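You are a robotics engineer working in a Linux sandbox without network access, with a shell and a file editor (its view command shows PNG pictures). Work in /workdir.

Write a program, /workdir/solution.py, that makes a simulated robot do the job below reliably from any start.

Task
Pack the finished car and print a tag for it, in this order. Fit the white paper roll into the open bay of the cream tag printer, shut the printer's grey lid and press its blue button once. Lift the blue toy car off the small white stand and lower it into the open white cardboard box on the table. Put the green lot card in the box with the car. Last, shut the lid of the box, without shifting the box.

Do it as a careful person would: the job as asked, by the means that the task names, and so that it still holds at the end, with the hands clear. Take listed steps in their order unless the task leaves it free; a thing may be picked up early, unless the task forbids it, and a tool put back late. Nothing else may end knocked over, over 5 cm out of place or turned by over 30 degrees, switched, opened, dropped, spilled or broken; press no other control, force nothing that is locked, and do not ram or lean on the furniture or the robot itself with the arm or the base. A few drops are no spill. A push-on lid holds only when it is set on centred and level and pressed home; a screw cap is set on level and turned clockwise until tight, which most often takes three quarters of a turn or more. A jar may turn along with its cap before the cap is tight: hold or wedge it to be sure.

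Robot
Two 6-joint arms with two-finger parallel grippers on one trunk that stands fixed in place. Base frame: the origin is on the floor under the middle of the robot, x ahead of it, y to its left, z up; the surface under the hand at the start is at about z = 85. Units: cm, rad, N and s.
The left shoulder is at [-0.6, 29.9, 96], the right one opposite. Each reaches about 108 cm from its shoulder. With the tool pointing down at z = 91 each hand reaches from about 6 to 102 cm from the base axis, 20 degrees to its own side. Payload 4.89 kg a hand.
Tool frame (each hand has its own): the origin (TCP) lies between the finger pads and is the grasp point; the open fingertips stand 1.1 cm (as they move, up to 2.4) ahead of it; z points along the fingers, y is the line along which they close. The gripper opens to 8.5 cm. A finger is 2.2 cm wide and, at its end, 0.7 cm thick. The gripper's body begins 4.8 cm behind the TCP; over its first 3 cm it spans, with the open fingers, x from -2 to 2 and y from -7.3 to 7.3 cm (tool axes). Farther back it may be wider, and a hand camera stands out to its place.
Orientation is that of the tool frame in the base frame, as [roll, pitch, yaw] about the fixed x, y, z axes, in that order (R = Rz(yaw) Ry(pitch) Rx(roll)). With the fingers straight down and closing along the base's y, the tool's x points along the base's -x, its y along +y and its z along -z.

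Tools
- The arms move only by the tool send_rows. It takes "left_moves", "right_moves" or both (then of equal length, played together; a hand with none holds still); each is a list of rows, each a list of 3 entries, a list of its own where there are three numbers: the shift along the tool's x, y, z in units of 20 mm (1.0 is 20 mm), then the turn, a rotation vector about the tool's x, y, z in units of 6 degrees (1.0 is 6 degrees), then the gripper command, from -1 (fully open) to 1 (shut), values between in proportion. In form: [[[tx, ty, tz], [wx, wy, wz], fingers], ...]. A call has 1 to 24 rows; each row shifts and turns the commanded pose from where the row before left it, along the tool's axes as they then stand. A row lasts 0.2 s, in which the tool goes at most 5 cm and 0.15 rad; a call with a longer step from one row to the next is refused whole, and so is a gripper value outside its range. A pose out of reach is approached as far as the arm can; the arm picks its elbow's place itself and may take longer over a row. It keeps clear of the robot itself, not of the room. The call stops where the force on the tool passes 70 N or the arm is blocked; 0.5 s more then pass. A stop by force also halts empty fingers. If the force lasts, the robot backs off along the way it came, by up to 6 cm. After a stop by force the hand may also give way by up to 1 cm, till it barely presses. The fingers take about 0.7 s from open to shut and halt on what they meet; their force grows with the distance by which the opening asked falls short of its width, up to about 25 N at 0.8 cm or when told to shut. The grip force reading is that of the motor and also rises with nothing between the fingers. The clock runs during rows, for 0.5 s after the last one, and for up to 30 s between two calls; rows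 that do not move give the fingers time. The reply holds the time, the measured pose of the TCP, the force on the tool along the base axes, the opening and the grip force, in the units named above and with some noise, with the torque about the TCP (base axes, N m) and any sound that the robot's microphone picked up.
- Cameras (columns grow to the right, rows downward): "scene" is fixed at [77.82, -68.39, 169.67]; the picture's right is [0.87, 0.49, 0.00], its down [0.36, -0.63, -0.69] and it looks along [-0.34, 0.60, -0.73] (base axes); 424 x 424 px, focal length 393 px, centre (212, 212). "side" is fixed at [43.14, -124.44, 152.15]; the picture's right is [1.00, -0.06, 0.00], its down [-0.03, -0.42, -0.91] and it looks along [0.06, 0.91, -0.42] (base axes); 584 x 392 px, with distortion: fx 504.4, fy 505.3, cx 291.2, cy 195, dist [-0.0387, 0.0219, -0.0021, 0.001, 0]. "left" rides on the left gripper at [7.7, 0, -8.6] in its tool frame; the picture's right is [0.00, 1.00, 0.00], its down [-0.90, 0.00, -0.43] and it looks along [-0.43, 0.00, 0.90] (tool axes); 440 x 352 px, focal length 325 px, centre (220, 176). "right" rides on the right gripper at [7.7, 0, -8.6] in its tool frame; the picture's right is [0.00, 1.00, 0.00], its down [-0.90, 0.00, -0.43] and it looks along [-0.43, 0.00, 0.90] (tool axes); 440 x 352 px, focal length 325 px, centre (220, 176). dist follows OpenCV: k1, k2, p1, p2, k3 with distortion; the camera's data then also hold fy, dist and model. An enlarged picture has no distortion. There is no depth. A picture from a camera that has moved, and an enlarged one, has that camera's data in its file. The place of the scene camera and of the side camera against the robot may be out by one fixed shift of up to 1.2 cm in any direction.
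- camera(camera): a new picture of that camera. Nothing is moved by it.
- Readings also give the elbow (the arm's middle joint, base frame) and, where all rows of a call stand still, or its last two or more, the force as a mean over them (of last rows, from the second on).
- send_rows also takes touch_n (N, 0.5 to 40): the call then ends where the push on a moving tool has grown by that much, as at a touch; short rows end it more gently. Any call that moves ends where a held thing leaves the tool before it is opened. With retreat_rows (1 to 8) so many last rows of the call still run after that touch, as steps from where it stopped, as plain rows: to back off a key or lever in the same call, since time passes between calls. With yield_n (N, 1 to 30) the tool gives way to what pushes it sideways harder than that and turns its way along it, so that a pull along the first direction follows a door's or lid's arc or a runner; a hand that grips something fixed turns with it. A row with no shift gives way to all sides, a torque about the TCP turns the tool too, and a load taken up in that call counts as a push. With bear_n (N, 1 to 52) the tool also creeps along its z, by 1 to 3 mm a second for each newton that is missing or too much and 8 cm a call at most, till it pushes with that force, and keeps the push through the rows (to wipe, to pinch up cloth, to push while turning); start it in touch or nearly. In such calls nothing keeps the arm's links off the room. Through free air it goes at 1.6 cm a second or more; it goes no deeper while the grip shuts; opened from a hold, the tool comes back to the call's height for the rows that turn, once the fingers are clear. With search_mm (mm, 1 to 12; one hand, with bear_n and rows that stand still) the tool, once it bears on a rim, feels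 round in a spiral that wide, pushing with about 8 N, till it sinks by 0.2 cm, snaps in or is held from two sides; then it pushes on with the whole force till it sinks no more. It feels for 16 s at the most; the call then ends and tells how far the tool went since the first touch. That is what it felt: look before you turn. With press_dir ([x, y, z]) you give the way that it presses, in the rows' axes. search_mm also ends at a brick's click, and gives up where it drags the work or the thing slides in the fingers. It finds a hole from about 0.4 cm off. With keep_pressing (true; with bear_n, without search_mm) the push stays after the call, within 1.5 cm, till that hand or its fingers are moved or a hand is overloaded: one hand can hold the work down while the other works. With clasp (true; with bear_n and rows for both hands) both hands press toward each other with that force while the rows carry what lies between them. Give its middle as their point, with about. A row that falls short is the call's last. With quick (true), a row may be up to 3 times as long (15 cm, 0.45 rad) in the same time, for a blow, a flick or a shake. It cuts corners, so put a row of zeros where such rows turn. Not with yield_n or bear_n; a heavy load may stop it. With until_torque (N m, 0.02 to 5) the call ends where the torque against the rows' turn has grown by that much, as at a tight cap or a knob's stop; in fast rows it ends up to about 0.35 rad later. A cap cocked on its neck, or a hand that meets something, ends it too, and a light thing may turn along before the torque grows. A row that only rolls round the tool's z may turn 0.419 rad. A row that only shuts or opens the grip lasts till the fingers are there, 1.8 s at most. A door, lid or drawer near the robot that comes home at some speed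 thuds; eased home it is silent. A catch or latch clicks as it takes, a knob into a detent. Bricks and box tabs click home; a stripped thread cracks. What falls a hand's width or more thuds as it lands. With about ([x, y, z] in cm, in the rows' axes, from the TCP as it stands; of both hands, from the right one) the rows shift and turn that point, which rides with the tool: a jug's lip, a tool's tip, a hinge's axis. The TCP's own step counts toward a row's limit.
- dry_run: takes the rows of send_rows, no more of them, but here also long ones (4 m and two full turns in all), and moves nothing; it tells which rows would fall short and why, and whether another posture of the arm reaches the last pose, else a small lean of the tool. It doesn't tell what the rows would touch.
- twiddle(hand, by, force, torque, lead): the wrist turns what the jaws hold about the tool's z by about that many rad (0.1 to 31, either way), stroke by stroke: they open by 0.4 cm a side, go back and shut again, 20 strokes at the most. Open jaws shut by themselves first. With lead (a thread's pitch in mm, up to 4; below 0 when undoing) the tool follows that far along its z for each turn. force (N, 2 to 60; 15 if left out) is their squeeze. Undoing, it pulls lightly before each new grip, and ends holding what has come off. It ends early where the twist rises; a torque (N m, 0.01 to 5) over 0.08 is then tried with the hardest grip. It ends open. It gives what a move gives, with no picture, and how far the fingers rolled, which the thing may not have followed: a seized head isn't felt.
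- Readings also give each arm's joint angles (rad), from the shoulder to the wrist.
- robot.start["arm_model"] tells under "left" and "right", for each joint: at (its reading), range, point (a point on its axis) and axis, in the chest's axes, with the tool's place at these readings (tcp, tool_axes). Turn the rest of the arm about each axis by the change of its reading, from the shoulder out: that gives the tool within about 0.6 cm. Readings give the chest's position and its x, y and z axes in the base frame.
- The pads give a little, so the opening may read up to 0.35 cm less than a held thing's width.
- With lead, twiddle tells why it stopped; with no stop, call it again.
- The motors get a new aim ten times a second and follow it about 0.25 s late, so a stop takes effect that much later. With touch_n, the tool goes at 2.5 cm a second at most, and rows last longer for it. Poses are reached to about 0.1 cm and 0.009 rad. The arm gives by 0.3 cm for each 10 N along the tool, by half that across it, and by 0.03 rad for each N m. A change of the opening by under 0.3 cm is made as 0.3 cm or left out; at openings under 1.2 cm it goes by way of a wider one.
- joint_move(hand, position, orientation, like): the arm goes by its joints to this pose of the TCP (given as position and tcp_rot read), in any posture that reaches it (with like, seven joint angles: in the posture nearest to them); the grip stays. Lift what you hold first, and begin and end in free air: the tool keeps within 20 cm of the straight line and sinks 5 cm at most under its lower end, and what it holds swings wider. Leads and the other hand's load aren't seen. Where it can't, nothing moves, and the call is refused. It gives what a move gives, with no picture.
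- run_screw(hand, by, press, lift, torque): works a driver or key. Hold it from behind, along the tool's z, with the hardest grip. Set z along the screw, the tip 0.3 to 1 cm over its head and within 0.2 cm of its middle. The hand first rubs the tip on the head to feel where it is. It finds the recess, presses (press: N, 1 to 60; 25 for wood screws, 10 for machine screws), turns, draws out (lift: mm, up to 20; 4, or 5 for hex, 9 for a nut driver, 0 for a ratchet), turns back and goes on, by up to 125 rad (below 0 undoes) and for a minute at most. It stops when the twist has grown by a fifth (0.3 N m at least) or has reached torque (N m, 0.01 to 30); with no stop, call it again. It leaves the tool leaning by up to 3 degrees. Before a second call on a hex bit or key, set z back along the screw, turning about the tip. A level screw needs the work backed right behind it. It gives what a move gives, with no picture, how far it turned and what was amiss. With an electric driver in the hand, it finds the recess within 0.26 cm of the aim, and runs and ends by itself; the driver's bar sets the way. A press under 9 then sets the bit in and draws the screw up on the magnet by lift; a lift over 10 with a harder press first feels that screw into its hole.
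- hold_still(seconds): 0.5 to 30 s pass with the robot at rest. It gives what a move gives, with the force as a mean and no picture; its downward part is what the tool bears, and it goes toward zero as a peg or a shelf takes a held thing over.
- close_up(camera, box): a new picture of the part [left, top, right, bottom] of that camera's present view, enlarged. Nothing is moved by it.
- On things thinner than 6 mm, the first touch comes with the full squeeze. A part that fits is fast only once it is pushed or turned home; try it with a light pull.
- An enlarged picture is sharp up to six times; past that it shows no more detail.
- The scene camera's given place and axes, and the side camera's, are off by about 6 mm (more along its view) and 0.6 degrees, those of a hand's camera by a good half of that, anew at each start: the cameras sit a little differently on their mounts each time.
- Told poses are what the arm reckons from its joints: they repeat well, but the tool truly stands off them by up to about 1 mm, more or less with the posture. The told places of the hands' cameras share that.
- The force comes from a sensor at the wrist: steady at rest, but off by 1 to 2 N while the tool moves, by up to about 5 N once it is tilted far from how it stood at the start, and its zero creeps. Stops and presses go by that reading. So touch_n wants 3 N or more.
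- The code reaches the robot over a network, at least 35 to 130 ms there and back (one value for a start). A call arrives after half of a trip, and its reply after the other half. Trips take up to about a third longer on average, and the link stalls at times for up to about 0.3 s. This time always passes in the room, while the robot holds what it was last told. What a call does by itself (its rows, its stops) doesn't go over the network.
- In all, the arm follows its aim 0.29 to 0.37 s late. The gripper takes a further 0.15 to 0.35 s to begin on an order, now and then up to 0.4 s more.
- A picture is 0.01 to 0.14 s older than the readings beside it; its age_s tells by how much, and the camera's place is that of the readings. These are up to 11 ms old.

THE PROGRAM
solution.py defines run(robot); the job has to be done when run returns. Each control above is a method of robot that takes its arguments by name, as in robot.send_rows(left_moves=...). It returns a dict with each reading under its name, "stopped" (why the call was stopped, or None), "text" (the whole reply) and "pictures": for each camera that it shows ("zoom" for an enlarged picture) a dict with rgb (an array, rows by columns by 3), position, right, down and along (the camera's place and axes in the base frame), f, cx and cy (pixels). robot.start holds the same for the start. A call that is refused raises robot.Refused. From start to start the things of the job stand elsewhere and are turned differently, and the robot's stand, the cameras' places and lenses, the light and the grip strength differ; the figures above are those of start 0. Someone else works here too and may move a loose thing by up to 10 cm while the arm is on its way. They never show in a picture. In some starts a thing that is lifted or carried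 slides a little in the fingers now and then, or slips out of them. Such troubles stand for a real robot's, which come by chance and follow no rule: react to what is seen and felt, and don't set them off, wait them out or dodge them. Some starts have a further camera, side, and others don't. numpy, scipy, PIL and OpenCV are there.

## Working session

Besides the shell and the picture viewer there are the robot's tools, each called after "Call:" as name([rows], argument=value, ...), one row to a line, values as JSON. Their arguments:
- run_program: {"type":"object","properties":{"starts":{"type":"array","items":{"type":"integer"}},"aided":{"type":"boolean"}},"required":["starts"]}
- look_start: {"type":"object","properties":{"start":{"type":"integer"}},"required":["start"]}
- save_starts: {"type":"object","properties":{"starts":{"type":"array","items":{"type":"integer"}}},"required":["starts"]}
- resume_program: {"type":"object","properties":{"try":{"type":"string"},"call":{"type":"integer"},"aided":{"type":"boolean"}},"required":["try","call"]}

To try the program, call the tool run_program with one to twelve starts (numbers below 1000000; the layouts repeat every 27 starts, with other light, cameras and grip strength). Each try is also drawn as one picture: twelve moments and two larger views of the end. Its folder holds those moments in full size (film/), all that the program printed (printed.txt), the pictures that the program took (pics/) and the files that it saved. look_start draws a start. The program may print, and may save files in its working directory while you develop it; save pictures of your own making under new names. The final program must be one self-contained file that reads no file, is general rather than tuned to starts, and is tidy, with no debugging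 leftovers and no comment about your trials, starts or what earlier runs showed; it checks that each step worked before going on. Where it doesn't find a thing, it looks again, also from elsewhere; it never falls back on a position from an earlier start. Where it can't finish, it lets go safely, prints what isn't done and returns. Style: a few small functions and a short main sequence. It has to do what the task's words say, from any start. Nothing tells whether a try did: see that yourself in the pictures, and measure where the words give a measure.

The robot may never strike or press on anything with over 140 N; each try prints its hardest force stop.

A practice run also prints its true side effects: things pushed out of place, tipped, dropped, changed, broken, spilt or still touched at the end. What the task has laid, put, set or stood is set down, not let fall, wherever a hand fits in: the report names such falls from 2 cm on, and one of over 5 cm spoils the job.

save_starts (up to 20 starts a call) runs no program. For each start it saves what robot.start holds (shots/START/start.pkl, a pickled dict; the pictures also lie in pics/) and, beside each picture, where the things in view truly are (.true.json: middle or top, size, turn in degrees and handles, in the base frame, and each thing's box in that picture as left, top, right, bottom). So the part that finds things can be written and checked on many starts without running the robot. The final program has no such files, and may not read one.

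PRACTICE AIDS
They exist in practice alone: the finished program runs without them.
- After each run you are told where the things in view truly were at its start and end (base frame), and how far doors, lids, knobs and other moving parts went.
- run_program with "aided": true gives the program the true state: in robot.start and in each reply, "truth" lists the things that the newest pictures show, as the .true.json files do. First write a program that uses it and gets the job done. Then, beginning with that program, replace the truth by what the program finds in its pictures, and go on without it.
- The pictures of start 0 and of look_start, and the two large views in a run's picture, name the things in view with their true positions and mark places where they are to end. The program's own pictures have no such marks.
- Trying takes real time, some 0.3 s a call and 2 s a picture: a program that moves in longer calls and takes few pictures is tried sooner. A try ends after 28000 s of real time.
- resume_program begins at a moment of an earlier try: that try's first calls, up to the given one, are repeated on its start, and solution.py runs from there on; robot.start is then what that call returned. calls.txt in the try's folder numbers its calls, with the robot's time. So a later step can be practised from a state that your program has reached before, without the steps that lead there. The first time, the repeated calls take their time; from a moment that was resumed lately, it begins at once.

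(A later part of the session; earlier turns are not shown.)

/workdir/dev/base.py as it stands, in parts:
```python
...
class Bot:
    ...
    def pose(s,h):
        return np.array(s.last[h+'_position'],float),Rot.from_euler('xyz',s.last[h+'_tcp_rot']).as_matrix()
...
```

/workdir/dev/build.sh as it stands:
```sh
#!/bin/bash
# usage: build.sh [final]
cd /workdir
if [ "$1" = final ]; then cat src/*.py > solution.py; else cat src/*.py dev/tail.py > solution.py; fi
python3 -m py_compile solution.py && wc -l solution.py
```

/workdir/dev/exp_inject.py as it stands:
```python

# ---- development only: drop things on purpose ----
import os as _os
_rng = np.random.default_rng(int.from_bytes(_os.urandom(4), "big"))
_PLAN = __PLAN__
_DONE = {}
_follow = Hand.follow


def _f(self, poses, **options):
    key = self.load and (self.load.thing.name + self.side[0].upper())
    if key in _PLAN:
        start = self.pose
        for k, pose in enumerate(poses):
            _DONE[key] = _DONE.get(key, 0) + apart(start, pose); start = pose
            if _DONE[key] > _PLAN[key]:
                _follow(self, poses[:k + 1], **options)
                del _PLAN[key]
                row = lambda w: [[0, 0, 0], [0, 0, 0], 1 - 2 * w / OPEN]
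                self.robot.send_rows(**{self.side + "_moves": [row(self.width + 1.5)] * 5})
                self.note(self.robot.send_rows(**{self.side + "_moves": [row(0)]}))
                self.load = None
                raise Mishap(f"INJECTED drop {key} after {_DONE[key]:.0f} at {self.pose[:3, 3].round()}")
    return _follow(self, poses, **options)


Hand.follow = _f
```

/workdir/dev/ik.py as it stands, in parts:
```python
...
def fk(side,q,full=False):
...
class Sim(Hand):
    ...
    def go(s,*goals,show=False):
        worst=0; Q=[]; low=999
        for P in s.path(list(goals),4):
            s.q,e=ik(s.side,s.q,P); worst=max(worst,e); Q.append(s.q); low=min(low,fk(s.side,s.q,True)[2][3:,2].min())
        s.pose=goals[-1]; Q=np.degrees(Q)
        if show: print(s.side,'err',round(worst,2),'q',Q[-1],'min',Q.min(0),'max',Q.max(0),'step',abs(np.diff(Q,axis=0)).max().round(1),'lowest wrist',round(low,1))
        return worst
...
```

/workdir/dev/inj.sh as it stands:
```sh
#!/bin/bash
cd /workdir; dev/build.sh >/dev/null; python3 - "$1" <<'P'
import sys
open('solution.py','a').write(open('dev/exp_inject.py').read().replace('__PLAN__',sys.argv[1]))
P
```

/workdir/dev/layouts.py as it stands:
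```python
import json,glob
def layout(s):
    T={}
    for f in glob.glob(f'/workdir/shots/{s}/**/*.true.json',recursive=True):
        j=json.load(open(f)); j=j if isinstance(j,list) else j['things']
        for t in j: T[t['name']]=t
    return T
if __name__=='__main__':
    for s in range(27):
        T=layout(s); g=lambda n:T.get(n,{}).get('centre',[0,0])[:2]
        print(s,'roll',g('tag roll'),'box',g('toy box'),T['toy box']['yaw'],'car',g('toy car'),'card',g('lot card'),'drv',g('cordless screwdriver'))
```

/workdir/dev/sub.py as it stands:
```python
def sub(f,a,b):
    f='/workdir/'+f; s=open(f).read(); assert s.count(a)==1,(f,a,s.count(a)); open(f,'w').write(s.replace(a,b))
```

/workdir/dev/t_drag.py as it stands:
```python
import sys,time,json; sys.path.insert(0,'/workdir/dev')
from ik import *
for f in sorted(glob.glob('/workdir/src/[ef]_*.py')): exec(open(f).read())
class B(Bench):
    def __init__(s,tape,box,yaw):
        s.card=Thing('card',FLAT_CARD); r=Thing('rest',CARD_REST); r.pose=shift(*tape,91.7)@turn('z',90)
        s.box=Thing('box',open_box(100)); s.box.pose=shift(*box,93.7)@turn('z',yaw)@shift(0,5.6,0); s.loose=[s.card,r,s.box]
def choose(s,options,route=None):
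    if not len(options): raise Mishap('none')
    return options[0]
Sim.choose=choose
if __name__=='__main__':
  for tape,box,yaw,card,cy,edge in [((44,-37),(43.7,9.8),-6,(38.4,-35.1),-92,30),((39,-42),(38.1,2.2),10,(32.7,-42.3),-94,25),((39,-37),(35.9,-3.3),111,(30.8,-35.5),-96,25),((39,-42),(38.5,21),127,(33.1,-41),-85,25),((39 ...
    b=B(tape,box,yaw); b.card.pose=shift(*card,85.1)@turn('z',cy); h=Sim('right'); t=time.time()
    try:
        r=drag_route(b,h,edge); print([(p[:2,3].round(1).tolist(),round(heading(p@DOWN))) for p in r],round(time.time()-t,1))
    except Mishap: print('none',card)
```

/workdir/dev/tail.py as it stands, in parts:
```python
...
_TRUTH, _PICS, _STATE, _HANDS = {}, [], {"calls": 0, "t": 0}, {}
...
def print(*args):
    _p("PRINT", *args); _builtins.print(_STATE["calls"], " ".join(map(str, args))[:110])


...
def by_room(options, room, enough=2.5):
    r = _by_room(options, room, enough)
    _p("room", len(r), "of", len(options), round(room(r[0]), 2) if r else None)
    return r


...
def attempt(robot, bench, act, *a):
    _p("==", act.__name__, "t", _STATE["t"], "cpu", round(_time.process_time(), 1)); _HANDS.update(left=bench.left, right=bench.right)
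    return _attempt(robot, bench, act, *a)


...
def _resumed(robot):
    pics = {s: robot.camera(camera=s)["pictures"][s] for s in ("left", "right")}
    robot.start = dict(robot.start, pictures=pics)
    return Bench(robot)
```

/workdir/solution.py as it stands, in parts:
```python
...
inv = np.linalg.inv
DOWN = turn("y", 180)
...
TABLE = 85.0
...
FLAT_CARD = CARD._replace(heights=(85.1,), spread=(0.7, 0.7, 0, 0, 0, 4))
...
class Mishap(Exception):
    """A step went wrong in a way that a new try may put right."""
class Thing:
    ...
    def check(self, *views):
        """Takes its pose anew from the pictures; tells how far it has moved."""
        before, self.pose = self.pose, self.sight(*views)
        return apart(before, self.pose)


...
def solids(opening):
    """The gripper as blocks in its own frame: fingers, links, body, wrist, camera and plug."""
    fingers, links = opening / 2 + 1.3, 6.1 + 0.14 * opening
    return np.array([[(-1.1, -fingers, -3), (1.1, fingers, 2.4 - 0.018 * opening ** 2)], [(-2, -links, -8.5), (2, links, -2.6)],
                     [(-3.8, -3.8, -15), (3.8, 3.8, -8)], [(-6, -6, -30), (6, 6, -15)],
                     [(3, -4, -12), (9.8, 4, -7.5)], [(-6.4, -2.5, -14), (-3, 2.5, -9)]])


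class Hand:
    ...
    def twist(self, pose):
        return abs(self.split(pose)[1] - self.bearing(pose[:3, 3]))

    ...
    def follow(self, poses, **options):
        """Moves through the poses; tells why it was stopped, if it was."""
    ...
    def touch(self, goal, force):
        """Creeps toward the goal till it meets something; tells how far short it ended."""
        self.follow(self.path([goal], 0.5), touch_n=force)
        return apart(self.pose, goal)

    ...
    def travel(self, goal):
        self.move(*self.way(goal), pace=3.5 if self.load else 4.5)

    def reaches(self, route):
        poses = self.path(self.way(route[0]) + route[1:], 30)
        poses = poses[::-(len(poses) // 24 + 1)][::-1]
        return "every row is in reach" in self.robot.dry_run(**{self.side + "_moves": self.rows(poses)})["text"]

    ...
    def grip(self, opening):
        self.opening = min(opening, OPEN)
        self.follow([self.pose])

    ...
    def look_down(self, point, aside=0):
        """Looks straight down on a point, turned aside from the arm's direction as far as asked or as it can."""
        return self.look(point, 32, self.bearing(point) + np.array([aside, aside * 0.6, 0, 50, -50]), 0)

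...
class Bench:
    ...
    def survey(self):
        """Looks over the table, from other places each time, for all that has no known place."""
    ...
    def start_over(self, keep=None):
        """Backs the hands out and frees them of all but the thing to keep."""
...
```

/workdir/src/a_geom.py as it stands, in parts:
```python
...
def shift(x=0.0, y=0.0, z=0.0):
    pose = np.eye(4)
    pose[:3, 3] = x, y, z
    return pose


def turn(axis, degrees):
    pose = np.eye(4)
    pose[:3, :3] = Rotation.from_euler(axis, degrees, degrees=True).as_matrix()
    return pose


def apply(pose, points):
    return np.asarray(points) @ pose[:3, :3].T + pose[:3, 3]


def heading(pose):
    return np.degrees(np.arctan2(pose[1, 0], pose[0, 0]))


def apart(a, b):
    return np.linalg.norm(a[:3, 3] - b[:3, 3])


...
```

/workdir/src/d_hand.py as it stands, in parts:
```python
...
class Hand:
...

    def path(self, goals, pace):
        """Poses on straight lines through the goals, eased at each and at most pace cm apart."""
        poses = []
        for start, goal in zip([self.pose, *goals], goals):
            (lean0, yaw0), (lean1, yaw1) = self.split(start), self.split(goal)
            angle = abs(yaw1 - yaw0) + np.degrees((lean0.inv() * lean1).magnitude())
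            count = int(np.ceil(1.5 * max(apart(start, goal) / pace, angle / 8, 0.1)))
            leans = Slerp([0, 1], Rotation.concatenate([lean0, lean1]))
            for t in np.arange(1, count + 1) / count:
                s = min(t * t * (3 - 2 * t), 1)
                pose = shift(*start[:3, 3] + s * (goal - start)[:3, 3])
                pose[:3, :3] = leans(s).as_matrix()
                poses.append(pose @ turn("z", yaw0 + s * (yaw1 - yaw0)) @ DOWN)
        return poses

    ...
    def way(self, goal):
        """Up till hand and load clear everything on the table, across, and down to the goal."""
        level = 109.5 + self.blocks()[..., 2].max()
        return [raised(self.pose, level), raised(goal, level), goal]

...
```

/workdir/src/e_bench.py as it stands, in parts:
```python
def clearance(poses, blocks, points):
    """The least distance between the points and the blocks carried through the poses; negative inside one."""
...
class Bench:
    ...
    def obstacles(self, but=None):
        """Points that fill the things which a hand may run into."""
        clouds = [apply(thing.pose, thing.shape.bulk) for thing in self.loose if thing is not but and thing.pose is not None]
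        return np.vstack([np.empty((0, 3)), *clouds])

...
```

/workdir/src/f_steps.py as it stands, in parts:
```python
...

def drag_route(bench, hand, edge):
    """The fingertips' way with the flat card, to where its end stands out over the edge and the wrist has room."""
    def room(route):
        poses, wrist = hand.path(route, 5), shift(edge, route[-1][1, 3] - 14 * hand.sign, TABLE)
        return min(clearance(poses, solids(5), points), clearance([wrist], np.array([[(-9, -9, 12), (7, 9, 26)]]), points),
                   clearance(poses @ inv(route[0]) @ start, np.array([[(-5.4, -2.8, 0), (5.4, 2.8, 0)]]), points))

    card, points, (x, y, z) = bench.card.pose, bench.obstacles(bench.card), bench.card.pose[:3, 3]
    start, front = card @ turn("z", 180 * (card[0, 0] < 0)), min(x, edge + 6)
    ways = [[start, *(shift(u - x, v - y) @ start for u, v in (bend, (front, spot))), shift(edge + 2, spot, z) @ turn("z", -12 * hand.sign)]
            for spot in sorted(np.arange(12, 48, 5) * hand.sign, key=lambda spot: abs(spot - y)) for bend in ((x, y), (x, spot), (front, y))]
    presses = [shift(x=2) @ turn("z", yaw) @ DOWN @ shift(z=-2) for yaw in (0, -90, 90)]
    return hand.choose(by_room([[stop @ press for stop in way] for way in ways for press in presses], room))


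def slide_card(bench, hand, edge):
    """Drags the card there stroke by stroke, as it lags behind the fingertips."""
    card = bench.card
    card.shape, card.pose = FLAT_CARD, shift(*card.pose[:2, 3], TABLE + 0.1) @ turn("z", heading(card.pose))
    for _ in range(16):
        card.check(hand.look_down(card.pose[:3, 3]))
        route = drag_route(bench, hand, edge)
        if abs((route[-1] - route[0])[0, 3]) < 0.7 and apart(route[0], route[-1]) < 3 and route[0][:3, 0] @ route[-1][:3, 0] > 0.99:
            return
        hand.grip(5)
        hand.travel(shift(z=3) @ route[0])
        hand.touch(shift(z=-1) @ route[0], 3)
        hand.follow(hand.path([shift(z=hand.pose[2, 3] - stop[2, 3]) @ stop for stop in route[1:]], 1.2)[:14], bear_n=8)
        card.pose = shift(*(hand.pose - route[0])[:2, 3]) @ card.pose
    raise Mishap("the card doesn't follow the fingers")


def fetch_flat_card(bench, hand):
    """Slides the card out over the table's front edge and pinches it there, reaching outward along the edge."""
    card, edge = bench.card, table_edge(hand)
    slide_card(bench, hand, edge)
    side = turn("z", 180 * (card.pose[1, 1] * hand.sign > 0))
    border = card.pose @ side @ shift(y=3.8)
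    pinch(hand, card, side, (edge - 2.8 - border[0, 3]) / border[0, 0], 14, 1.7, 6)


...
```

```bash
cd /workdir && python3 - <<'E'
import sys; sys.path.insert(0,'/workdir/dev')
from sub import sub
sub('src/d_hand.py','''    def path(self, goals, pace):
        """Poses on straight lines through the goals, eased at each and at most pace cm apart."""
        poses = []
        for start, goal in zip([self.pose, *goals], goals):''','''    def path(self, goals, pace, origin=None):
        """Poses on straight lines through the goals, eased at each and at most pace cm apart."""
        poses = []
        for start, goal in zip([self.pose if origin is None else origin, *goals], goals):''')
sub('src/f_steps.py','poses, wrist = hand.path(route, 5), shift(','poses, wrist = hand.path(route, 5, route[0]), shift(')
E
python3 dev/t_drag.py; cat > dev/t_drag2.py <<'E'
import sys; sys.path.insert(0,'/workdir/dev')
from t_drag import *
from layouts import layout
rng=np.random.default_rng(1); bad=0
for k in range(30):
    s=rng.integers(27); T=layout(s); tape=T['lot card']['centre'][:2]; edge=25 if tape[0]<41 else 30
    b=B(tape,T['toy box']['centre'][:2],T['toy box']['yaw'])
    while True:
        p=(rng.uniform(edge+2,50),rng.uniform(-50,35)); b.card.pose=shift(*p,85.1)@turn('z',rng.uniform(-90,90))
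        if clearance([b.card.pose],np.array([[(-6.3,-3.7,0),(6.3,3.7,0)]]),b.obstacles(b.card))>0.15 and not (np.hypot(*np.subtract(p,T['toy box']['centre'][:2]))<6): break
    h=Sim('left' if p[1]>0 else 'right')
    try: r=drag_route(b,h,edge)
    except Mishap: bad+=1; print('none',s,np.round(p),round(heading(b.card.pose)),'box',T['toy box']['centre'][:2],T['toy box']['yaw'],'tape',tape)
print(bad)
E
python3 dev/t_drag2.py
```

```text
[([38.5, -33.1], -2), ([38.5, -33.1], -2), ([36.1, -30.0], -2), ([34.0, -31.6], -78)] 4.6
[([32.8, -40.3], -4), ([32.8, -40.3], -4), ([31.1, -35.0], -4), ([29.0, -36.6], -78)] 4.7
[([31.0, -33.5], -6), ([31.0, -33.5], -6), ([31.0, -45.0], -6), ([29.0, -46.6], -78)] 4.3
[([33.3, -43.0], 5), ([33.3, -43.0], 5), ([31.2, -49.0], 5), ([29.0, -46.6], 102)] 8.6
[([44.5, -33.3], -1), ([44.5, -25.0], -1), ([31.0, -25.0], -1), ([29.0, -26.6], -78)] 4.9
[([33.2, -29.0], -1), ([33.2, -29.0], -1), ([31.0, -25.0], -1), ([29.0, -26.6], -78)] 4.2
none 11 [30.  3.] 50 box [39.7, 12.4] 125.0 tape [39.0, -37.0]
none 18 [ 44. -11.] 16 box [43.5, 4.1] 106.0 tape [43.9, -37.0]
none 26 [ 45. -25.] 48 box [35.9, -3.3] 111.0 tape [39.0, -37.0]
none 3 [32. 22.] -20 box [38.6, 8.6] -14.0 tape [38.9, -32.0]
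4
```

```bash
cd /workdir && cat dev/exp_flat.py; cat > dev/exp_flat2.py <<'E'


def _run(robot):
    bench = _resumed(robot)
    bench.loose = [t for t in bench.loose if t not in (bench.roll, bench.car)]
    bench.start_over()
    bench.survey()
    tape = _TRUTH["tape measure"]["centre"]
    [t for t in bench.loose if "rest" in t.name][0].pose = shift(*tape[:2], 91.7) @ turn("z", 90)
    if __REACH__:
        for hand in bench.hands:
            for edge in 25, 30:
                out = []
                for spot in range(12, 53, 5):
                    card = shift(edge + 2, spot * hand.sign, 85.1) @ turn("z", -12 * hand.sign)
                    side = turn("z", 180 * (card[1, 1] * hand.sign > 0)); border = card @ side @ shift(y=3.8)
                    pads = card @ side @ shift((edge - 2.8 - border[0, 3]) / border[0, 0], 1.9, 1.7) @ turn("x", 14 - 90) @ DOWN @ shift(z=-2.4)
                    grasp = pads @ turn("z", 90 + 90 * hand.sign)
                    out.append((spot, int(hand.reaches([grasp @ shift(z=-6), grasp, shift(z=10) @ grasp]))))
                print(hand.side, edge, out)
    for act, worked, cargo in (pack_card, card_is_in, bench.card), (shut_box, box_is_shut, None):
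        print(act.__name__, attempt(robot, bench, act, worked, cargo))
E
cat src/*.py dev/tail.py > solution.py; sed 's/__REACH__/True/' dev/exp_flat2.py >> solution.py; sed -n '380,386p' runs/036_start22/calls.txt | cut -c1-100
```

```text
def _run(robot):
    bench = _resumed(robot)
    bench.loose = [bench.card, bench.box, bench.loose[-1]]
    attempt(robot, bench, lambda bench: None, lambda bench: True, None)
    bench.locate(bench.card)
    pack_card(bench)
    _p(card_is_in(bench))
380 690.1 s dry_run
381 691.2 s send_rows
382 693.3 s send_rows
383 694.8 s send_rows
384 696.1 s send_rows
385 698.2 s send_rows
386 703.7 s send_rows
```

Call:
resume_program(try="036_start22", call=383, aided=true)

```text
start 22: the program ran to its end; ended at 1420 s after 360 calls; force stops 0; side effects: none; picture: runs/037_start22/film.png
truly, at the start (base frame, cm): tag roll middle [35.9, -18.5, 88.0], turned 50.0 degrees; printer lid middle [89.1, -30.5, 98.4], turned to 80.0 degrees (shut 0.0, open 105.0); print button middle [77.5, -33.9, 93.5], slid to -0.0 (shut 0.0, open 0.3); toy car middle [58.7, 29.2, 91.5], turned -35.0 degrees; toy box middle [38.1, 2.2, 89.3], turned 10.0 degrees; lot card middle [39.0, -42.0, 91.7], turned -90.0 degrees; box lid middle [36.9, 8.7, 99.8], turned to 100.0 degrees (shut 0.0, open 150.0); direction switch middle [61.6, -16.5, 103.9], slid to -0.5 (shut -0.5, open 0.5); tape measure middle [39.0, -42.0, 88.3], turned -90.0 degrees; cordless screwdriver middle [63.5, -16.5, 97.5], turned -90.0 degrees; spare wheel middle [55.7, -30.3, 86.0], turned -47.0 degrees; parts tray middle [57.5, -29.5, 86.8], turned -88.0 degrees; spare wheel middle [55.8, -26.5, 86.0], turned -82.0 degrees; spare wheel middle [59.1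, -32.2, 86.0], turned -71.0 degrees; spare wheel middle [59.3, -28.1, 86.0], turned -58.0 degrees; front right wheel middle [52.9, 27.3, 89.7], turned to 0.0 degrees (shut 0.0, open 360.0)
truly, at the end (base frame, cm): tag roll middle [84.3, -30.6, 89.2], turned -180.0 degrees; printer lid middle [85.1, -30.5, 93.9], turned to -0.0 degrees (shut 0.0, open 105.0); print button middle [77.5, -33.9, 93.5], slid to -0.0 (shut 0.0, open 0.3); toy car middle [38.2, 1.5, 88.9], turned -80.0 degrees; toy box middle [38.2, 2.0, 89.3], turned 10.0 degrees; lot card middle [37.3, 5.7, 88.9], turned -170.0 degrees; box lid middle [38.3, 1.4, 93.6], turned to -0.0 degrees (shut 0.0, open 150.0); car roof middle [39.9, 1.8, 91.5], turned -80.0 degrees; rear left wheel middle [43.8, -1.2, 87.1], turned to 0.0 degrees (shut 0.0, open 360.0); front left wheel middle [34.0, -2.9, 87.1], turned to 5.8 degrees (shut 0.0, open 360.0); direction switch middle [61.6, -16.5, 103.9], slid to -0.5 (shut -0.5, open 0.5); cordless screwdriver middle [63.5, -16.5, 97.5], turned -90.0 degrees; spare screw middle [52.0, -12.6, 85.8], turned 10.0 degrees; start button middle [61.9, 1.5, 88.7], slid to -0.0 (shut 0.0, open 0.3); stop button middle [61.9, -4.5, 88.7], slid to -0.0 (shut 0.0, open 0.3); spare screw middle [53.9, -12.5, 85.8], turned -70.0 degrees
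truly, parts that move: printer lid turns from 0 (shut) to 105 (open) degrees: 80 at the start, -0 to 80 on the way, -0 at the end; print button slides from 0 (shut) to 3 (open) mm: -0 at the start, -0 to 2.3 on the way, -0 at the end; box lid turns from 0 (shut) to 150 (open) degrees: 100 at the start, -0 to 100.5 on the way, -0 at the end; direction switch slides from -5 (shut) to 5 (open) mm: -5 at the start, -5 to -5 on the way, -5 at the end; front right wheel turns from 0 (shut) to 360 (open) degrees: 0 at the start, 0 to 15 on the way, 15 at the end; rear left wheel turns from 0 (shut) to 360 (open) degrees: 0 at the start, -0.7 to 0.6 on the way, 0 at the end; rear right wheel turns from 0 (shut) to 360 (open) degrees: 0 at the start, 0 to 18.7 on the way, 17.8 at the end; rear left wheel turns from 0 (shut) to 360 (open) degrees: 0 at the start, 0 to 0 on the way, 0 at the end
42 left 25 [(12, 0), (17, 1), (22, 1), (27, 1), (32, 1), (37, 1), (42, 0), (47, 0), (52, 0)]
51 left 30 [(12, 0), (17, 1), (22, 1), (27, 1), (32, 1), (37, 0), (42, 0), (47, 0), (52, 0)]
60 right 25 [(12, 0), (17, 1), (22, 1), (27, 1), (32, 1), (37, 1), (42, 0), (47, 0), (52, 0)]
69 right 30 [(12, 0), (17, 1), (22, 1), (27, 1), (32, 1), (37, 0), (42, 0), (47, 0), (52, 0)]
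213 Trouble: the card doesn't follow the fingers
348 pack_card True
360 shut_box True
```

```bash
cd /workdir && grep -E "DRY" runs/037_start22/log.txt | cut -c1-210 | sed -n '1,4p;17,20p'; grep -E "check.*card|short|PRINT|SEAT|reseat" runs/037_start22/log.txt | sed -n '5,200p' | grep -v "short 1.0" | cut -c1-100
```

```text
[34] DRY left hand would fall short: row 17, 18, 19, 20, 21, 22 (row 17: the arm would meet the other arm; short by 0.9 cm and 0.017 rad; another posture of the arm reaches the last pose)
[40] DRY left hand would fall short: row 21, 22 (row 21: the arm would meet the robot's body; short by 1.4 cm and 0.0 rad; no clear posture reaches the last pose from here; it does with the tool turned by [-0.2
[41] DRY left hand would fall short: row 21, 22 (row 21: the arm would meet the robot's body; short by 5.8 cm and 0.0 rad; no clear posture reaches the last pose from here; it does with the tool turned by [-0.3
[42] DRY left hand would fall short: row 15, 16, 17, 18, 19, 20, 21, 22 (row 15: the arm would meet the robot's body; short by 1.0 cm and 0.052 rad; no clear posture reaches the last pose from here; it does wit
[68] DRY right hand would fall short: row 14, 15, 16, 17, 18, 19, 20, 21, 22 (row 14: the arm would meet the robot's body; short by 0.3 cm and 0.017 rad; no clear posture reaches the last pose from here; it doe
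[69] DRY right hand would fall short: row 16, 17, 18, 19, 20, 21, 22 (row 16: the arm would meet the robot's body; short by 1.1 cm and 0.07 rad; another posture of the arm reaches the last pose)
[42] PRINT left 25 [(12, 0), (17, 1), (22, 1), (27, 1), (32, 1), (37, 1), (42, 0), (47, 0), (52, 0)]
[43] DRY left hand would fall short: row 19, 20, 21, 22 (row 19: the arm would meet the other arm; s
[48] DRY left hand would fall short: row 21, 22 (row 21: the arm would meet the robot's body; short 
[49] DRY left hand would fall short: row 21, 22 (row 21: the arm would meet the robot's body; short 
[50] DRY left hand would fall short: row 14, 15, 16, 17, 18, 19, 20, 21, 22 (row 14: the arm would m
[51] DRY left hand would fall short: row 16, 17, 18, 19, 20, 21, 22 (row 16: the arm would meet the 
[51] PRINT left 30 [(12, 0), (17, 1), (22, 1), (27, 1), (32, 1), (37, 0), (42, 0), (47, 0), (52, 0)]
[52] DRY right hand would fall short: row 17, 18, 19, 20, 21, 22 (row 17: the arm would meet the oth
[58] DRY right hand would fall short: row 21, 22 (row 21: the arm would meet the robot's body; short
[59] DRY right hand would fall short: row 21, 22 (row 21: the arm would meet the robot's body; short
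[60] DRY right hand would fall short: row 15, 16, 17, 18, 19, 20, 21, 22 (row 15: the arm would meet
[60] PRINT right 25 [(12, 0), (17, 1), (22, 1), (27, 1), (32, 1), (37, 1), (42, 0), (47, 0), (52, 0)
[61] DRY right hand would fall short: row 19, 20, 21, 22 (row 19: the arm would meet the other arm; 
[66] DRY right hand would fall short: row 21, 22 (row 21: the arm would meet the robot's body; short
[67] DRY right hand would fall short: row 21, 22 (row 21: the arm would meet the robot's body; short
[68] DRY right hand would fall short: row 14, 15, 16, 17, 18, 19, 20, 21, 22 (row 14: the arm would 
[69] DRY right hand would fall short: row 16, 17, 18, 19, 20, 21, 22 (row 16: the arm would meet the
[69] PRINT right 30 [(12, 0), (17, 1), (22, 1), (27, 1), (32, 1), (37, 0), (42, 0), (47, 0), (52, 0)
[85] check (other 0.76) card q 0.76 at [ 32.7  -42.21  85.1 ] 87 err [-0.09 -0.01  0.1 ] 0.7
[94] check (other 0.78) card q 0.78 at [ 29.85 -39.14  85.1 ] 76 err [-0.15 -0.09  0.1 ] 0.2
[98] touch short 0.98
[103] check (other 0.73) card q 0.73 at [ 28.87 -34.78  85.1 ] 71 err [-0.1  -0.06  0.1 ] 0.0
[112] check (other 0.78) card q 0.78 at [ 28.16 -33.02  85.1 ] 63 err [-0.15 -0.12  0.1 ] -0.2
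[116] touch short 0.98
[120] check (other 0.78) card q 0.78 at [ 28.24 -32.21  85.1 ] 60 err [-0.13 -0.15  0.1 ] -0.4
[128] check (other 0.78) card q 0.78 at [ 28.23 -32.16  85.1 ] 57 err [-0.08 -0.14  0.1 ] 0.3
[136] check (other 0.77) card q 0.77 at [ 28.28 -32.11  85.1 ] 55 err [-0.06 -0.06  0.1 ] 0.4
[140] touch short 0.98
[144] check (other 0.77) card q 0.77 at [ 27.8  -32.21  85.1 ] 50 err [-0.07 -0.06  0.1 ] 0.2
[148] touch short 0.98
[152] check (other 0.78) card q 0.78 at [ 27.82 -32.18  85.1 ] 48 err [-0.04 -0.14  0.1 ] -0.2
[160] check (other 0.77) card q 0.77 at [ 27.9  -32.08  85.1 ] 46 err [-0.08 -0.08  0.1 ] -0.2
[164] touch short 0.98
[168] check (other 0.75) card q 0.75 at [ 27.85 -32.13  85.1 ] 44 err [-0.08 -0.16  0.1 ] 0.1
[172] touch short 0.98
[176] check (other 0.78) card q 0.78 at [ 27.89 -32.14  85.1 ] 43 err [-0.03 -0.19  0.1 ] -0.4
[184] check (other 0.76) card q 0.76 at [ 27.9  -32.09  85.1 ] 41 err [ 0.   -0.14  0.1 ] 0.4
[188] touch short 0.99
[192] check (other 0.77) card q 0.77 at [ 28.   -31.98  85.1 ] 41 err [-0.08 -0.1   0.1 ] -0.3
[196] touch short 0.98
[200] check (other 0.78) card q 0.78 at [ 27.82 -32.02  85.1 ] 39 err [-0.05 -0.19  0.1 ] -0.4
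[208] check (other 0.76) card q 0.76 at [ 27.81 -32.1   85.1 ] 37 err [ 0.01 -0.13  0.1 ] 0.1
[213] PRINT Trouble: the card doesn't follow the fingers
[237] check (other 0.78) card q 0.78 at [ 27.79 -32.06  85.1 ] 36 err [-0.   -0.18  0.1 ] -0.5
[241] touch short 0.96
[245] check (other 0.79) card q 0.78 at [ 27.78 -32.1   85.1 ] 35 err [ 0.04 -0.15  0.1 ] 0.4
[249] touch short 0.98
[253] check (other 0.76) card q 0.76 at [ 27.85 -32.07  85.1 ] 35 err [-0.04 -0.14  0.1 ] -0.3
[261] check (other 0.73) card q 0.73 at [ 27.88 -32.11  85.1 ] 31 err [ 0.06 -0.14  0.1 ] 0.4
[265] touch short 0.99
[269] check (other 0.74) card q 0.73 at [ 27.61 -32.17  85.1 ] 28 err [ 0.02 -0.16  0.1 ] -0.1
[273] touch short 0.99
[277] check (other 0.73) card q 0.73 at [ 27.61 -32.05  85.1 ] 26 err [ 0.01 -0.17  0.1 ] 0.3
[281] touch short 0.97
[285] check (other 0.76) card q 0.76 at [ 27.51 -32.05  85.1 ] 24 err [ 0.02 -0.18  0.1 ] 0.1
[293] check (other 0.74) card q 0.74 at [ 27.41 -32.01  85.1 ] 23 err [ 0.05 -0.12  0.1 ] -0.4
[297] touch short 0.97
[301] check (other 0.77) card q 0.77 at [ 27.4 -32.   85.1] 22 err [ 0.06 -0.13  0.1 ] 0.2
[305] touch short 0.98
[309] check (other 0.74) card q 0.74 at [ 27.31 -32.04  85.1 ] 20 err [ 0.02 -0.18  0.1 ] 0.3
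[317] check (other 0.75) card q 0.75 at [ 27.16 -32.09  85.1 ] 18 err [ 0.   -0.12  0.1 ] 0.2
[322] check (other 0.72) card q 0.72 at [ 26.79 -31.57  85.1 ] 19 err [ 0.2  -0.73  0.1 ] 0.6
[325] t=1353.6 SEAT lot card right [-4.11  0.    5.11] z 96.1 tilt 166 w 0.05 
[334] reseat card q 0.57 by [-0.13 -0.    0.69] pivot -1.2 middle err [-0.14 -0.13  0.33] tilt 70 tr
[341] touch short 0.07
[348] PRINT pack_card True
[355] touch short 0.94
[360] PRINT shut_box True
```

```bash
cd /workdir && cat > dev/exp_turn.py <<'E'


def _run(robot):
    bench = _resumed(robot)
    bench.start_over()
    hand = bench.right

    def truth():
        hand.look_down(np.array([33, -28, 85.]))
        t = _TRUTH["lot card"]
        yaw = (t["yaw"] + 180) % 180 - 180
        return shift(*t["centre"][:2], 85.1) @ turn("z", yaw)

    def stroke(press, opening, force, change, pace=1.2):
        card = truth(); tip = 2.4 - 0.018 * opening ** 2
        a = card @ press @ DOWN @ shift(z=-tip)
        if hand.twist(a) > 100: a = a @ turn("z", 180)
        b = card @ change @ inv(card) @ a
        hand.grip(opening); hand.travel(shift(z=3) @ a); hand.touch(shift(z=-1) @ a, 3)
        hand.follow(hand.path([shift(z=hand.pose[2, 3] - b[2, 3]) @ b], pace), bear_n=force)
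        return card
    stroke(turn("z", 90), 5, 8, shift(x=-18))
    stroke(turn("z", 90), 5, 8, shift(x=-4, y=2))
    tests = [("A", turn("z", 90), 8.5, 8), ("B", shift(5, 0), 5.5, 8), ("C", shift(0, 2.4) @ turn("z", 90), 8.5, 8), ("D", turn("z", 121), 8.5, 8),
             ("E", turn("z", 90), 8.5, 3), ("F", turn("z", 90), 8.5, 20), ("G", shift(5, 0), 5.5, 20), ("H", shift(5, 0), 5.5, 3)]
    last = None
    for k, (name, press, opening, force) in enumerate(tests):
        card = stroke(press, opening, force, turn("z", 30 * (-1) ** k))
        if last: D = inv(last[1]) @ card; print(last[0], round(heading(D)), D[:2, 3], card[:2, 3])
        last = name, card
    card = truth(); D = inv(last[1]) @ card; print(last[0], round(heading(D)), D[:2, 3])
E
cat src/*.py dev/tail.py dev/exp_turn.py > solution.py
```

```text
(no output)
```

Call:
resume_program(try="036_start22", call=383, aided=true)

```text
start 22: the program ran to its end; ended at 852 s after 73 calls; force stops 0; side effects: none; picture: runs/038_start22/film.png
truly, at the start (base frame, cm): tag roll middle [35.9, -18.5, 88.0], turned 50.0 degrees; printer lid middle [89.1, -30.5, 98.4], turned to 80.0 degrees (shut 0.0, open 105.0); print button middle [77.5, -33.9, 93.5], slid to -0.0 (shut 0.0, open 0.3); toy car middle [58.7, 29.2, 91.5], turned -35.0 degrees; toy box middle [38.1, 2.2, 89.3], turned 10.0 degrees; lot card middle [39.0, -42.0, 91.7], turned -90.0 degrees; box lid middle [36.9, 8.7, 99.8], turned to 100.0 degrees (shut 0.0, open 150.0); direction switch middle [61.6, -16.5, 103.9], slid to -0.5 (shut -0.5, open 0.5); tape measure middle [39.0, -42.0, 88.3], turned -90.0 degrees; cordless screwdriver middle [63.5, -16.5, 97.5], turned -90.0 degrees; spare wheel middle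 [55.7, -30.3, 86.0], turned -47.0 degrees; parts tray middle [57.5, -29.5, 86.8], turned -88.0 degrees; spare wheel middle [55.8, -26.5, 86.0], turned -82.0 degrees; spare wheel middle [59.1, -32.2, 86.0], turned -71.0 degrees; spare wheel middle [59.3, -28.1, 86.0], turned -58.0 degrees; front right wheel middle [52.9, 27.3, 89.7], turned to 0.0 degrees (shut 0.0, open 360.0)
truly, at the end (base frame, cm): 
truly, parts that move: printer lid turns from 0 (shut) to 105 (open) degrees: 80 at the start, -0 to 80 on the way, -0 at the end; print button slides from 0 (shut) to 3 (open) mm: -0 at the start, -0 to -0 on the way, -0 at the end; box lid turns from 0 (shut) to 150 (open) degrees: 100 at the start, 100 to 100.5 on the way, 100.5 at the end; direction switch slides from -5 (shut) to 5 (open) mm: -5 at the start, -5 to -5 on the way, -5 at the end; front right wheel turns from 0 (shut) to 360 (open) degrees: 0 at the start, 0 to 0 on the way, 0 at the end; top drawer slides from 0 (shut) to 380 (open) mm: 0 at the start, 0 to 0 on the way, 0 at the end; rear left wheel turns from 0 (shut) to 360 (open) degrees: 0.1 at the start, 0.1 to 0.1 on the way, 0.1 at the end
42 A 15 [0. 0.] [ 36.1 -26.6]
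50 B -19 [-0.06 -0.29] [ 35.8 -26.6]
57 C 18 [-0.24  0.27] [ 36.1 -26.4]
64 D -15 [-0.08  0.12] [ 36.2 -26.3]
71 E 11 [-0.01  0.1 ] [ 36.3 -26.3]
EXC 73 <run_path>.Mishap: the right hand didn't get through: stopped in row 4 (right hand): the held thing left the tool; the commanded pose is now the measured one
```

```bash
cd /workdir && cat > dev/t_wrist.py <<'E'
import sys; sys.path.insert(0,'/workdir/dev')
from ik import *
for edge,spot in (25,19),(25,34),(30,29):
    h=Sim('right'); h.go(*h.way(shift(32,-spot,110)@DOWN))
    card = shift(edge + 2, spot * h.sign, 85.1) @ turn("z", -12 * h.sign)
    side = turn("z", 180 * (card[1, 1] * h.sign > 0)); border = card @ side @ shift(y=3.8)
    pads = card @ side @ shift((edge - 2.8 - border[0, 3]) / border[0, 0], 1.9, 1.7) @ turn("x", 14 - 90) @ DOWN @ shift(z=-2.4)
    grasp = pads @ turn("z", 90 + 90 * h.sign)
    for g in h.way(grasp@shift(z=-6))[1:]+[grasp]:
        e=h.go(g); print(edge,spot,round(e,2),'tcp',g[:3,3],'joints',fk('right',h.q,True)[2][2:].round().tolist())
    print('camera',apply(grasp,(7.7,0,-8.6)))
E
python3 dev/t_wrist.py
```

```text
25 19 0.01 tcp [ 20.9 -10.  110.6] joints [[11.0, -29.0, 136.0], [26.0, 5.0, 126.0], [15.0, 10.0, 126.0], [18.0, 3.0, 114.0]]
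25 19 0.01 tcp [ 20.9 -10.   88.8] joints [[15.0, -21.0, 132.0], [26.0, 5.0, 104.0], [15.0, 10.0, 104.0], [18.0, 3.0, 92.0]]
25 19 0.0 tcp [ 22.1 -15.7  87.4] joints [[15.0, -23.0, 133.0], [27.0, -1.0, 103.0], [16.0, 5.0, 103.0], [19.0, -2.0, 91.0]]
camera [12.8 -9.2 89.5]
25 34 0.01 tcp [ 20.9 -25.  110.6] joints [[5.0, -43.0, 138.0], [25.0, -12.0, 126.0], [14.0, -5.0, 126.0], [18.0, -12.0, 114.0]]
25 34 0.01 tcp [ 20.9 -25.   88.8] joints [[13.0, -30.0, 136.0], [25.0, -12.0, 104.0], [14.0, -5.0, 104.0], [18.0, -12.0, 92.0]]
25 34 0.0 tcp [ 22.1 -30.7  87.4] joints [[13.0, -33.0, 137.0], [25.0, -19.0, 103.0], [15.0, -11.0, 103.0], [19.0, -17.0, 91.0]]
camera [ 12.8 -24.2  89.5]
30 29 0.01 tcp [ 25.9 -20.  110.6] joints [[8.0, -38.0, 138.0], [29.0, -7.0, 126.0], [19.0, 0.0, 126.0], [23.0, -7.0, 114.0]]
30 29 0.01 tcp [ 25.9 -20.   88.8] joints [[15.0, -27.0, 135.0], [29.0, -7.0, 104.0], [19.0, 0.0, 104.0], [23.0, -7.0, 92.0]]
30 29 0.0 tcp [ 27.1 -25.7  87.4] joints [[16.0, -30.0, 136.0], [29.0, -14.0, 102.0], [20.0, -6.0, 102.0], [24.0, -12.0, 91.0]]
camera [ 17.8 -19.2  89.5]
```

```bash
cd /workdir && python3 - <<'E'
s=open('src/f_steps.py').read()
a=s.index('def drag_route'); b=s.index('def fetch_flat_card')
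s=s[:a]+'''def drag_route(bench, hand, edge):
    """The fingertips' way with the flat card, to where its end stands out over the edge and the wrist has room."""
    def room(route):
        poses, wrist = hand.path(route, 5, route[0]), shift(edge, route[-1][1, 3] - 18 * hand.sign, TABLE)
        return min(clearance(poses, solids(5.5), points), clearance([wrist], np.array([[(-9, -10, 12), (6, 10, 26)]]), points),
                   clearance(poses @ inv(route[0]) @ start, np.array([[(-5.4, -2.8, 0), (5.4, 2.8, 0)]]), points))

    card, points, (x, y, z) = bench.card.pose, bench.obstacles(bench.card), bench.card.pose[:3, 3]
    start, front = card @ turn("z", 180 * (card[0, 0] < 0)), min(x, edge + 6)
    ways = [[start, *(shift(u - x, v - y) @ start for u, v in (bend, (front, spot))), shift(edge + 2, spot, z) @ turn("z", -12 * hand.sign)]
            for spot in sorted(np.arange(19, 35, 5) * hand.sign, key=lambda spot: abs(spot - y)) for bend in ((x, y), (x, spot), (front, y))]
    presses = [shift(x=along) @ turn("z", yaw) @ DOWN @ shift(z=-1.9) for along, yaw in ((4.5, 0), (2, -90), (2, 90), (0, 0))]
    return hand.choose(by_room([[stop @ press for stop in way] for press in presses for way in ways], room, 1.2))


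def slide_card(bench, hand, edge):
    """Drags the card there stroke by stroke, as it lags behind the fingertips."""
    card = bench.card
    card.shape, card.pose = FLAT_CARD, shift(*card.pose[:2, 3], TABLE + 0.1) @ turn("z", heading(card.pose))
    for _ in range(16):
        card.check(hand.look_down(card.pose[:3, 3]))
        route = drag_route(bench, hand, edge)
        if abs((route[-1] - route[0])[0, 3]) < 0.7 and apart(route[0], route[-1]) < 1.8 and route[0][:3, 0] @ route[-1][:3, 0] > 0.99:
            return
        hand.grip(5.5)
        hand.travel(shift(z=3) @ route[0])
        hand.touch(shift(z=-1) @ route[0], 3)
        hand.follow(hand.path([shift(z=hand.pose[2, 3] - stop[2, 3]) @ stop for stop in route[1:]], 1.2)[:16], bear_n=8)
        card.pose = shift(*(hand.pose - route[0])[:2, 3]) @ card.pose
    raise Mishap("the card doesn't follow the fingers")


'''+s[b:]
open('src/f_steps.py','w').write(s)
E
python3 dev/t_drag.py; cat src/*.py dev/tail.py > solution.py; sed 's/__REACH__/False/' dev/exp_flat2.py >> solution.py
```

```text
[([38.5, -33.1], -2), ([38.5, -33.1], -2), ([36.1, -32.0], -2), ([34.0, -33.6], -78)] 1.9
[([32.8, -40.3], -4), ([32.8, -40.3], -4), ([31.1, -32.0], -4), ([29.0, -33.6], -78)] 2.0
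none (30.8, -35.5)
[([33.3, -43.0], 5), ([33.3, -43.0], 5), ([31.2, -31.0], 5), ([29.0, -28.6], 102)] 4.2
[([44.6, -30.8], 89), ([44.6, -19.5], 89), ([31.1, -19.5], 89), ([31.4, -23.1], 12)] 2.1
[([33.2, -29.0], -1), ([33.2, -29.0], -1), ([31.0, -22.0], -1), ([29.0, -23.6], -78)] 1.8
```

Call:
resume_program(try="036_start22", call=383, aided=true)

```text
start 22: the program ran to its end; ended at 962 s after 133 calls; force stops 0; side effects: none; picture: runs/039_start22/film.png
truly, at the start (base frame, cm): tag roll middle [35.9, -18.5, 88.0], turned 50.0 degrees; printer lid middle [89.1, -30.5, 98.4], turned to 80.0 degrees (shut 0.0, open 105.0); print button middle [77.5, -33.9, 93.5], slid to -0.0 (shut 0.0, open 0.3); toy car middle [58.7, 29.2, 91.5], turned -35.0 degrees; toy box middle [38.1, 2.2, 89.3], turned 10.0 degrees; lot card middle [39.0, -42.0, 91.7], turned -90.0 degrees; box lid middle [36.9, 8.7, 99.8], turned to 100.0 degrees (shut 0.0, open 150.0); direction switch middle [61.6, -16.5, 103.9], slid to -0.5 (shut -0.5, open 0.5); tape measure middle [39.0, -42.0, 88.3], turned -90.0 degrees; cordless screwdriver middle [63.5, -16.5, 97.5], turned -90.0 degrees; spare wheel middle [55.7, -30.3, 86.0], turned -47.0 degrees; parts tray middle [57.5, -29.5, 86.8], turned -88.0 degrees; spare wheel middle [55.8, -26.5, 86.0], turned -82.0 degrees; spare wheel middle [59.1, -32.2, 86.0], turned -71.0 degrees; spare wheel middle [59.3, -28.1, 86.0], turned -58.0 degrees; front right wheel middle [52.9, 27.3, 89.7], turned to 0.0 degrees (shut 0.0, open 360.0)
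truly, at the end (base frame, cm): tag roll middle [84.3, -30.6, 89.2], turned -180.0 degrees; printer lid middle [85.1, -30.5, 93.9], turned to -0.0 degrees (shut 0.0, open 105.0); print button middle [77.5, -33.9, 93.5], slid to -0.0 (shut 0.0, open 0.3); toy car middle [38.2, 1.5, 88.9], turned -80.0 degrees; toy box middle [38.2, 2.0, 89.3], turned 10.0 degrees; lot card middle [37.3, 5.7, 88.9], turned -170.0 degrees; box lid middle [38.3, 1.4, 93.6], turned to -0.0 degrees (shut 0.0, open 150.0); car roof middle [39.9, 1.8, 91.5], turned -80.0 degrees; cordless screwdriver middle [63.5, -16.5, 97.5], turned -90.0 degrees; spare screw middle [52.0, -12.6, 85.8], turned 10.0 degrees; start button middle [61.9, 1.5, 88.7], slid to -0.0 (shut 0.0, open 0.3); stop button middle [61.9, -4.5, 88.7], slid to -0.0 (shut 0.0, open 0.3); spare screw middle [53.9, -12.5, 85.8], turned -70.0 degrees; parts tray middle [53.2, -15.0, 86.2], turned -92.0 degrees; car roof middle [56.0, 11.5, 85.3], turned -80.0 degrees; tape measure middle [39.0, -42.0, 88.3], turned -90.0 degrees
truly, parts that move: printer lid turns from 0 (shut) to 105 (open) degrees: 80 at the start, -0 to 80 on the way, -0 at the end; print button slides from 0 (shut) to 3 (open) mm: -0 at the start, -0 to -0 on the way, -0 at the end; box lid turns from 0 (shut) to 150 (open) degrees: 100 at the start, -0 to 100.5 on the way, -0 at the end; direction switch slides from -5 (shut) to 5 (open) mm: -5 at the start, -5 to -5 on the way, -5 at the end; front right wheel turns from 0 (shut) to 360 (open) degrees: 0 at the start, 0 to 15 on the way, 15 at the end; top drawer slides from 0 (shut) to 380 (open) mm: 0 at the start, 0 to 0 on the way, 0 at the end; rear left wheel turns from 0 (shut) to 360 (open)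 degrees: 0.1 at the start, 0 to 0.1 on the way, 0 at the end; bench scale tare button slides from 0 (shut) to 2 (open) mm: -0 at the start, -0 to -0 on the way, -0 at the end
121 pack_card True
133 shut_box True
```

```bash
cd /workdir && dev/inj.sh '{"rollR": _rng.uniform(1, 30), "cardR": _rng.choice([_rng.uniform(0.5, 4), _rng.uniform(15, 90), _rng.uniform(15, 90)])}'
```

```text
(no output)
```

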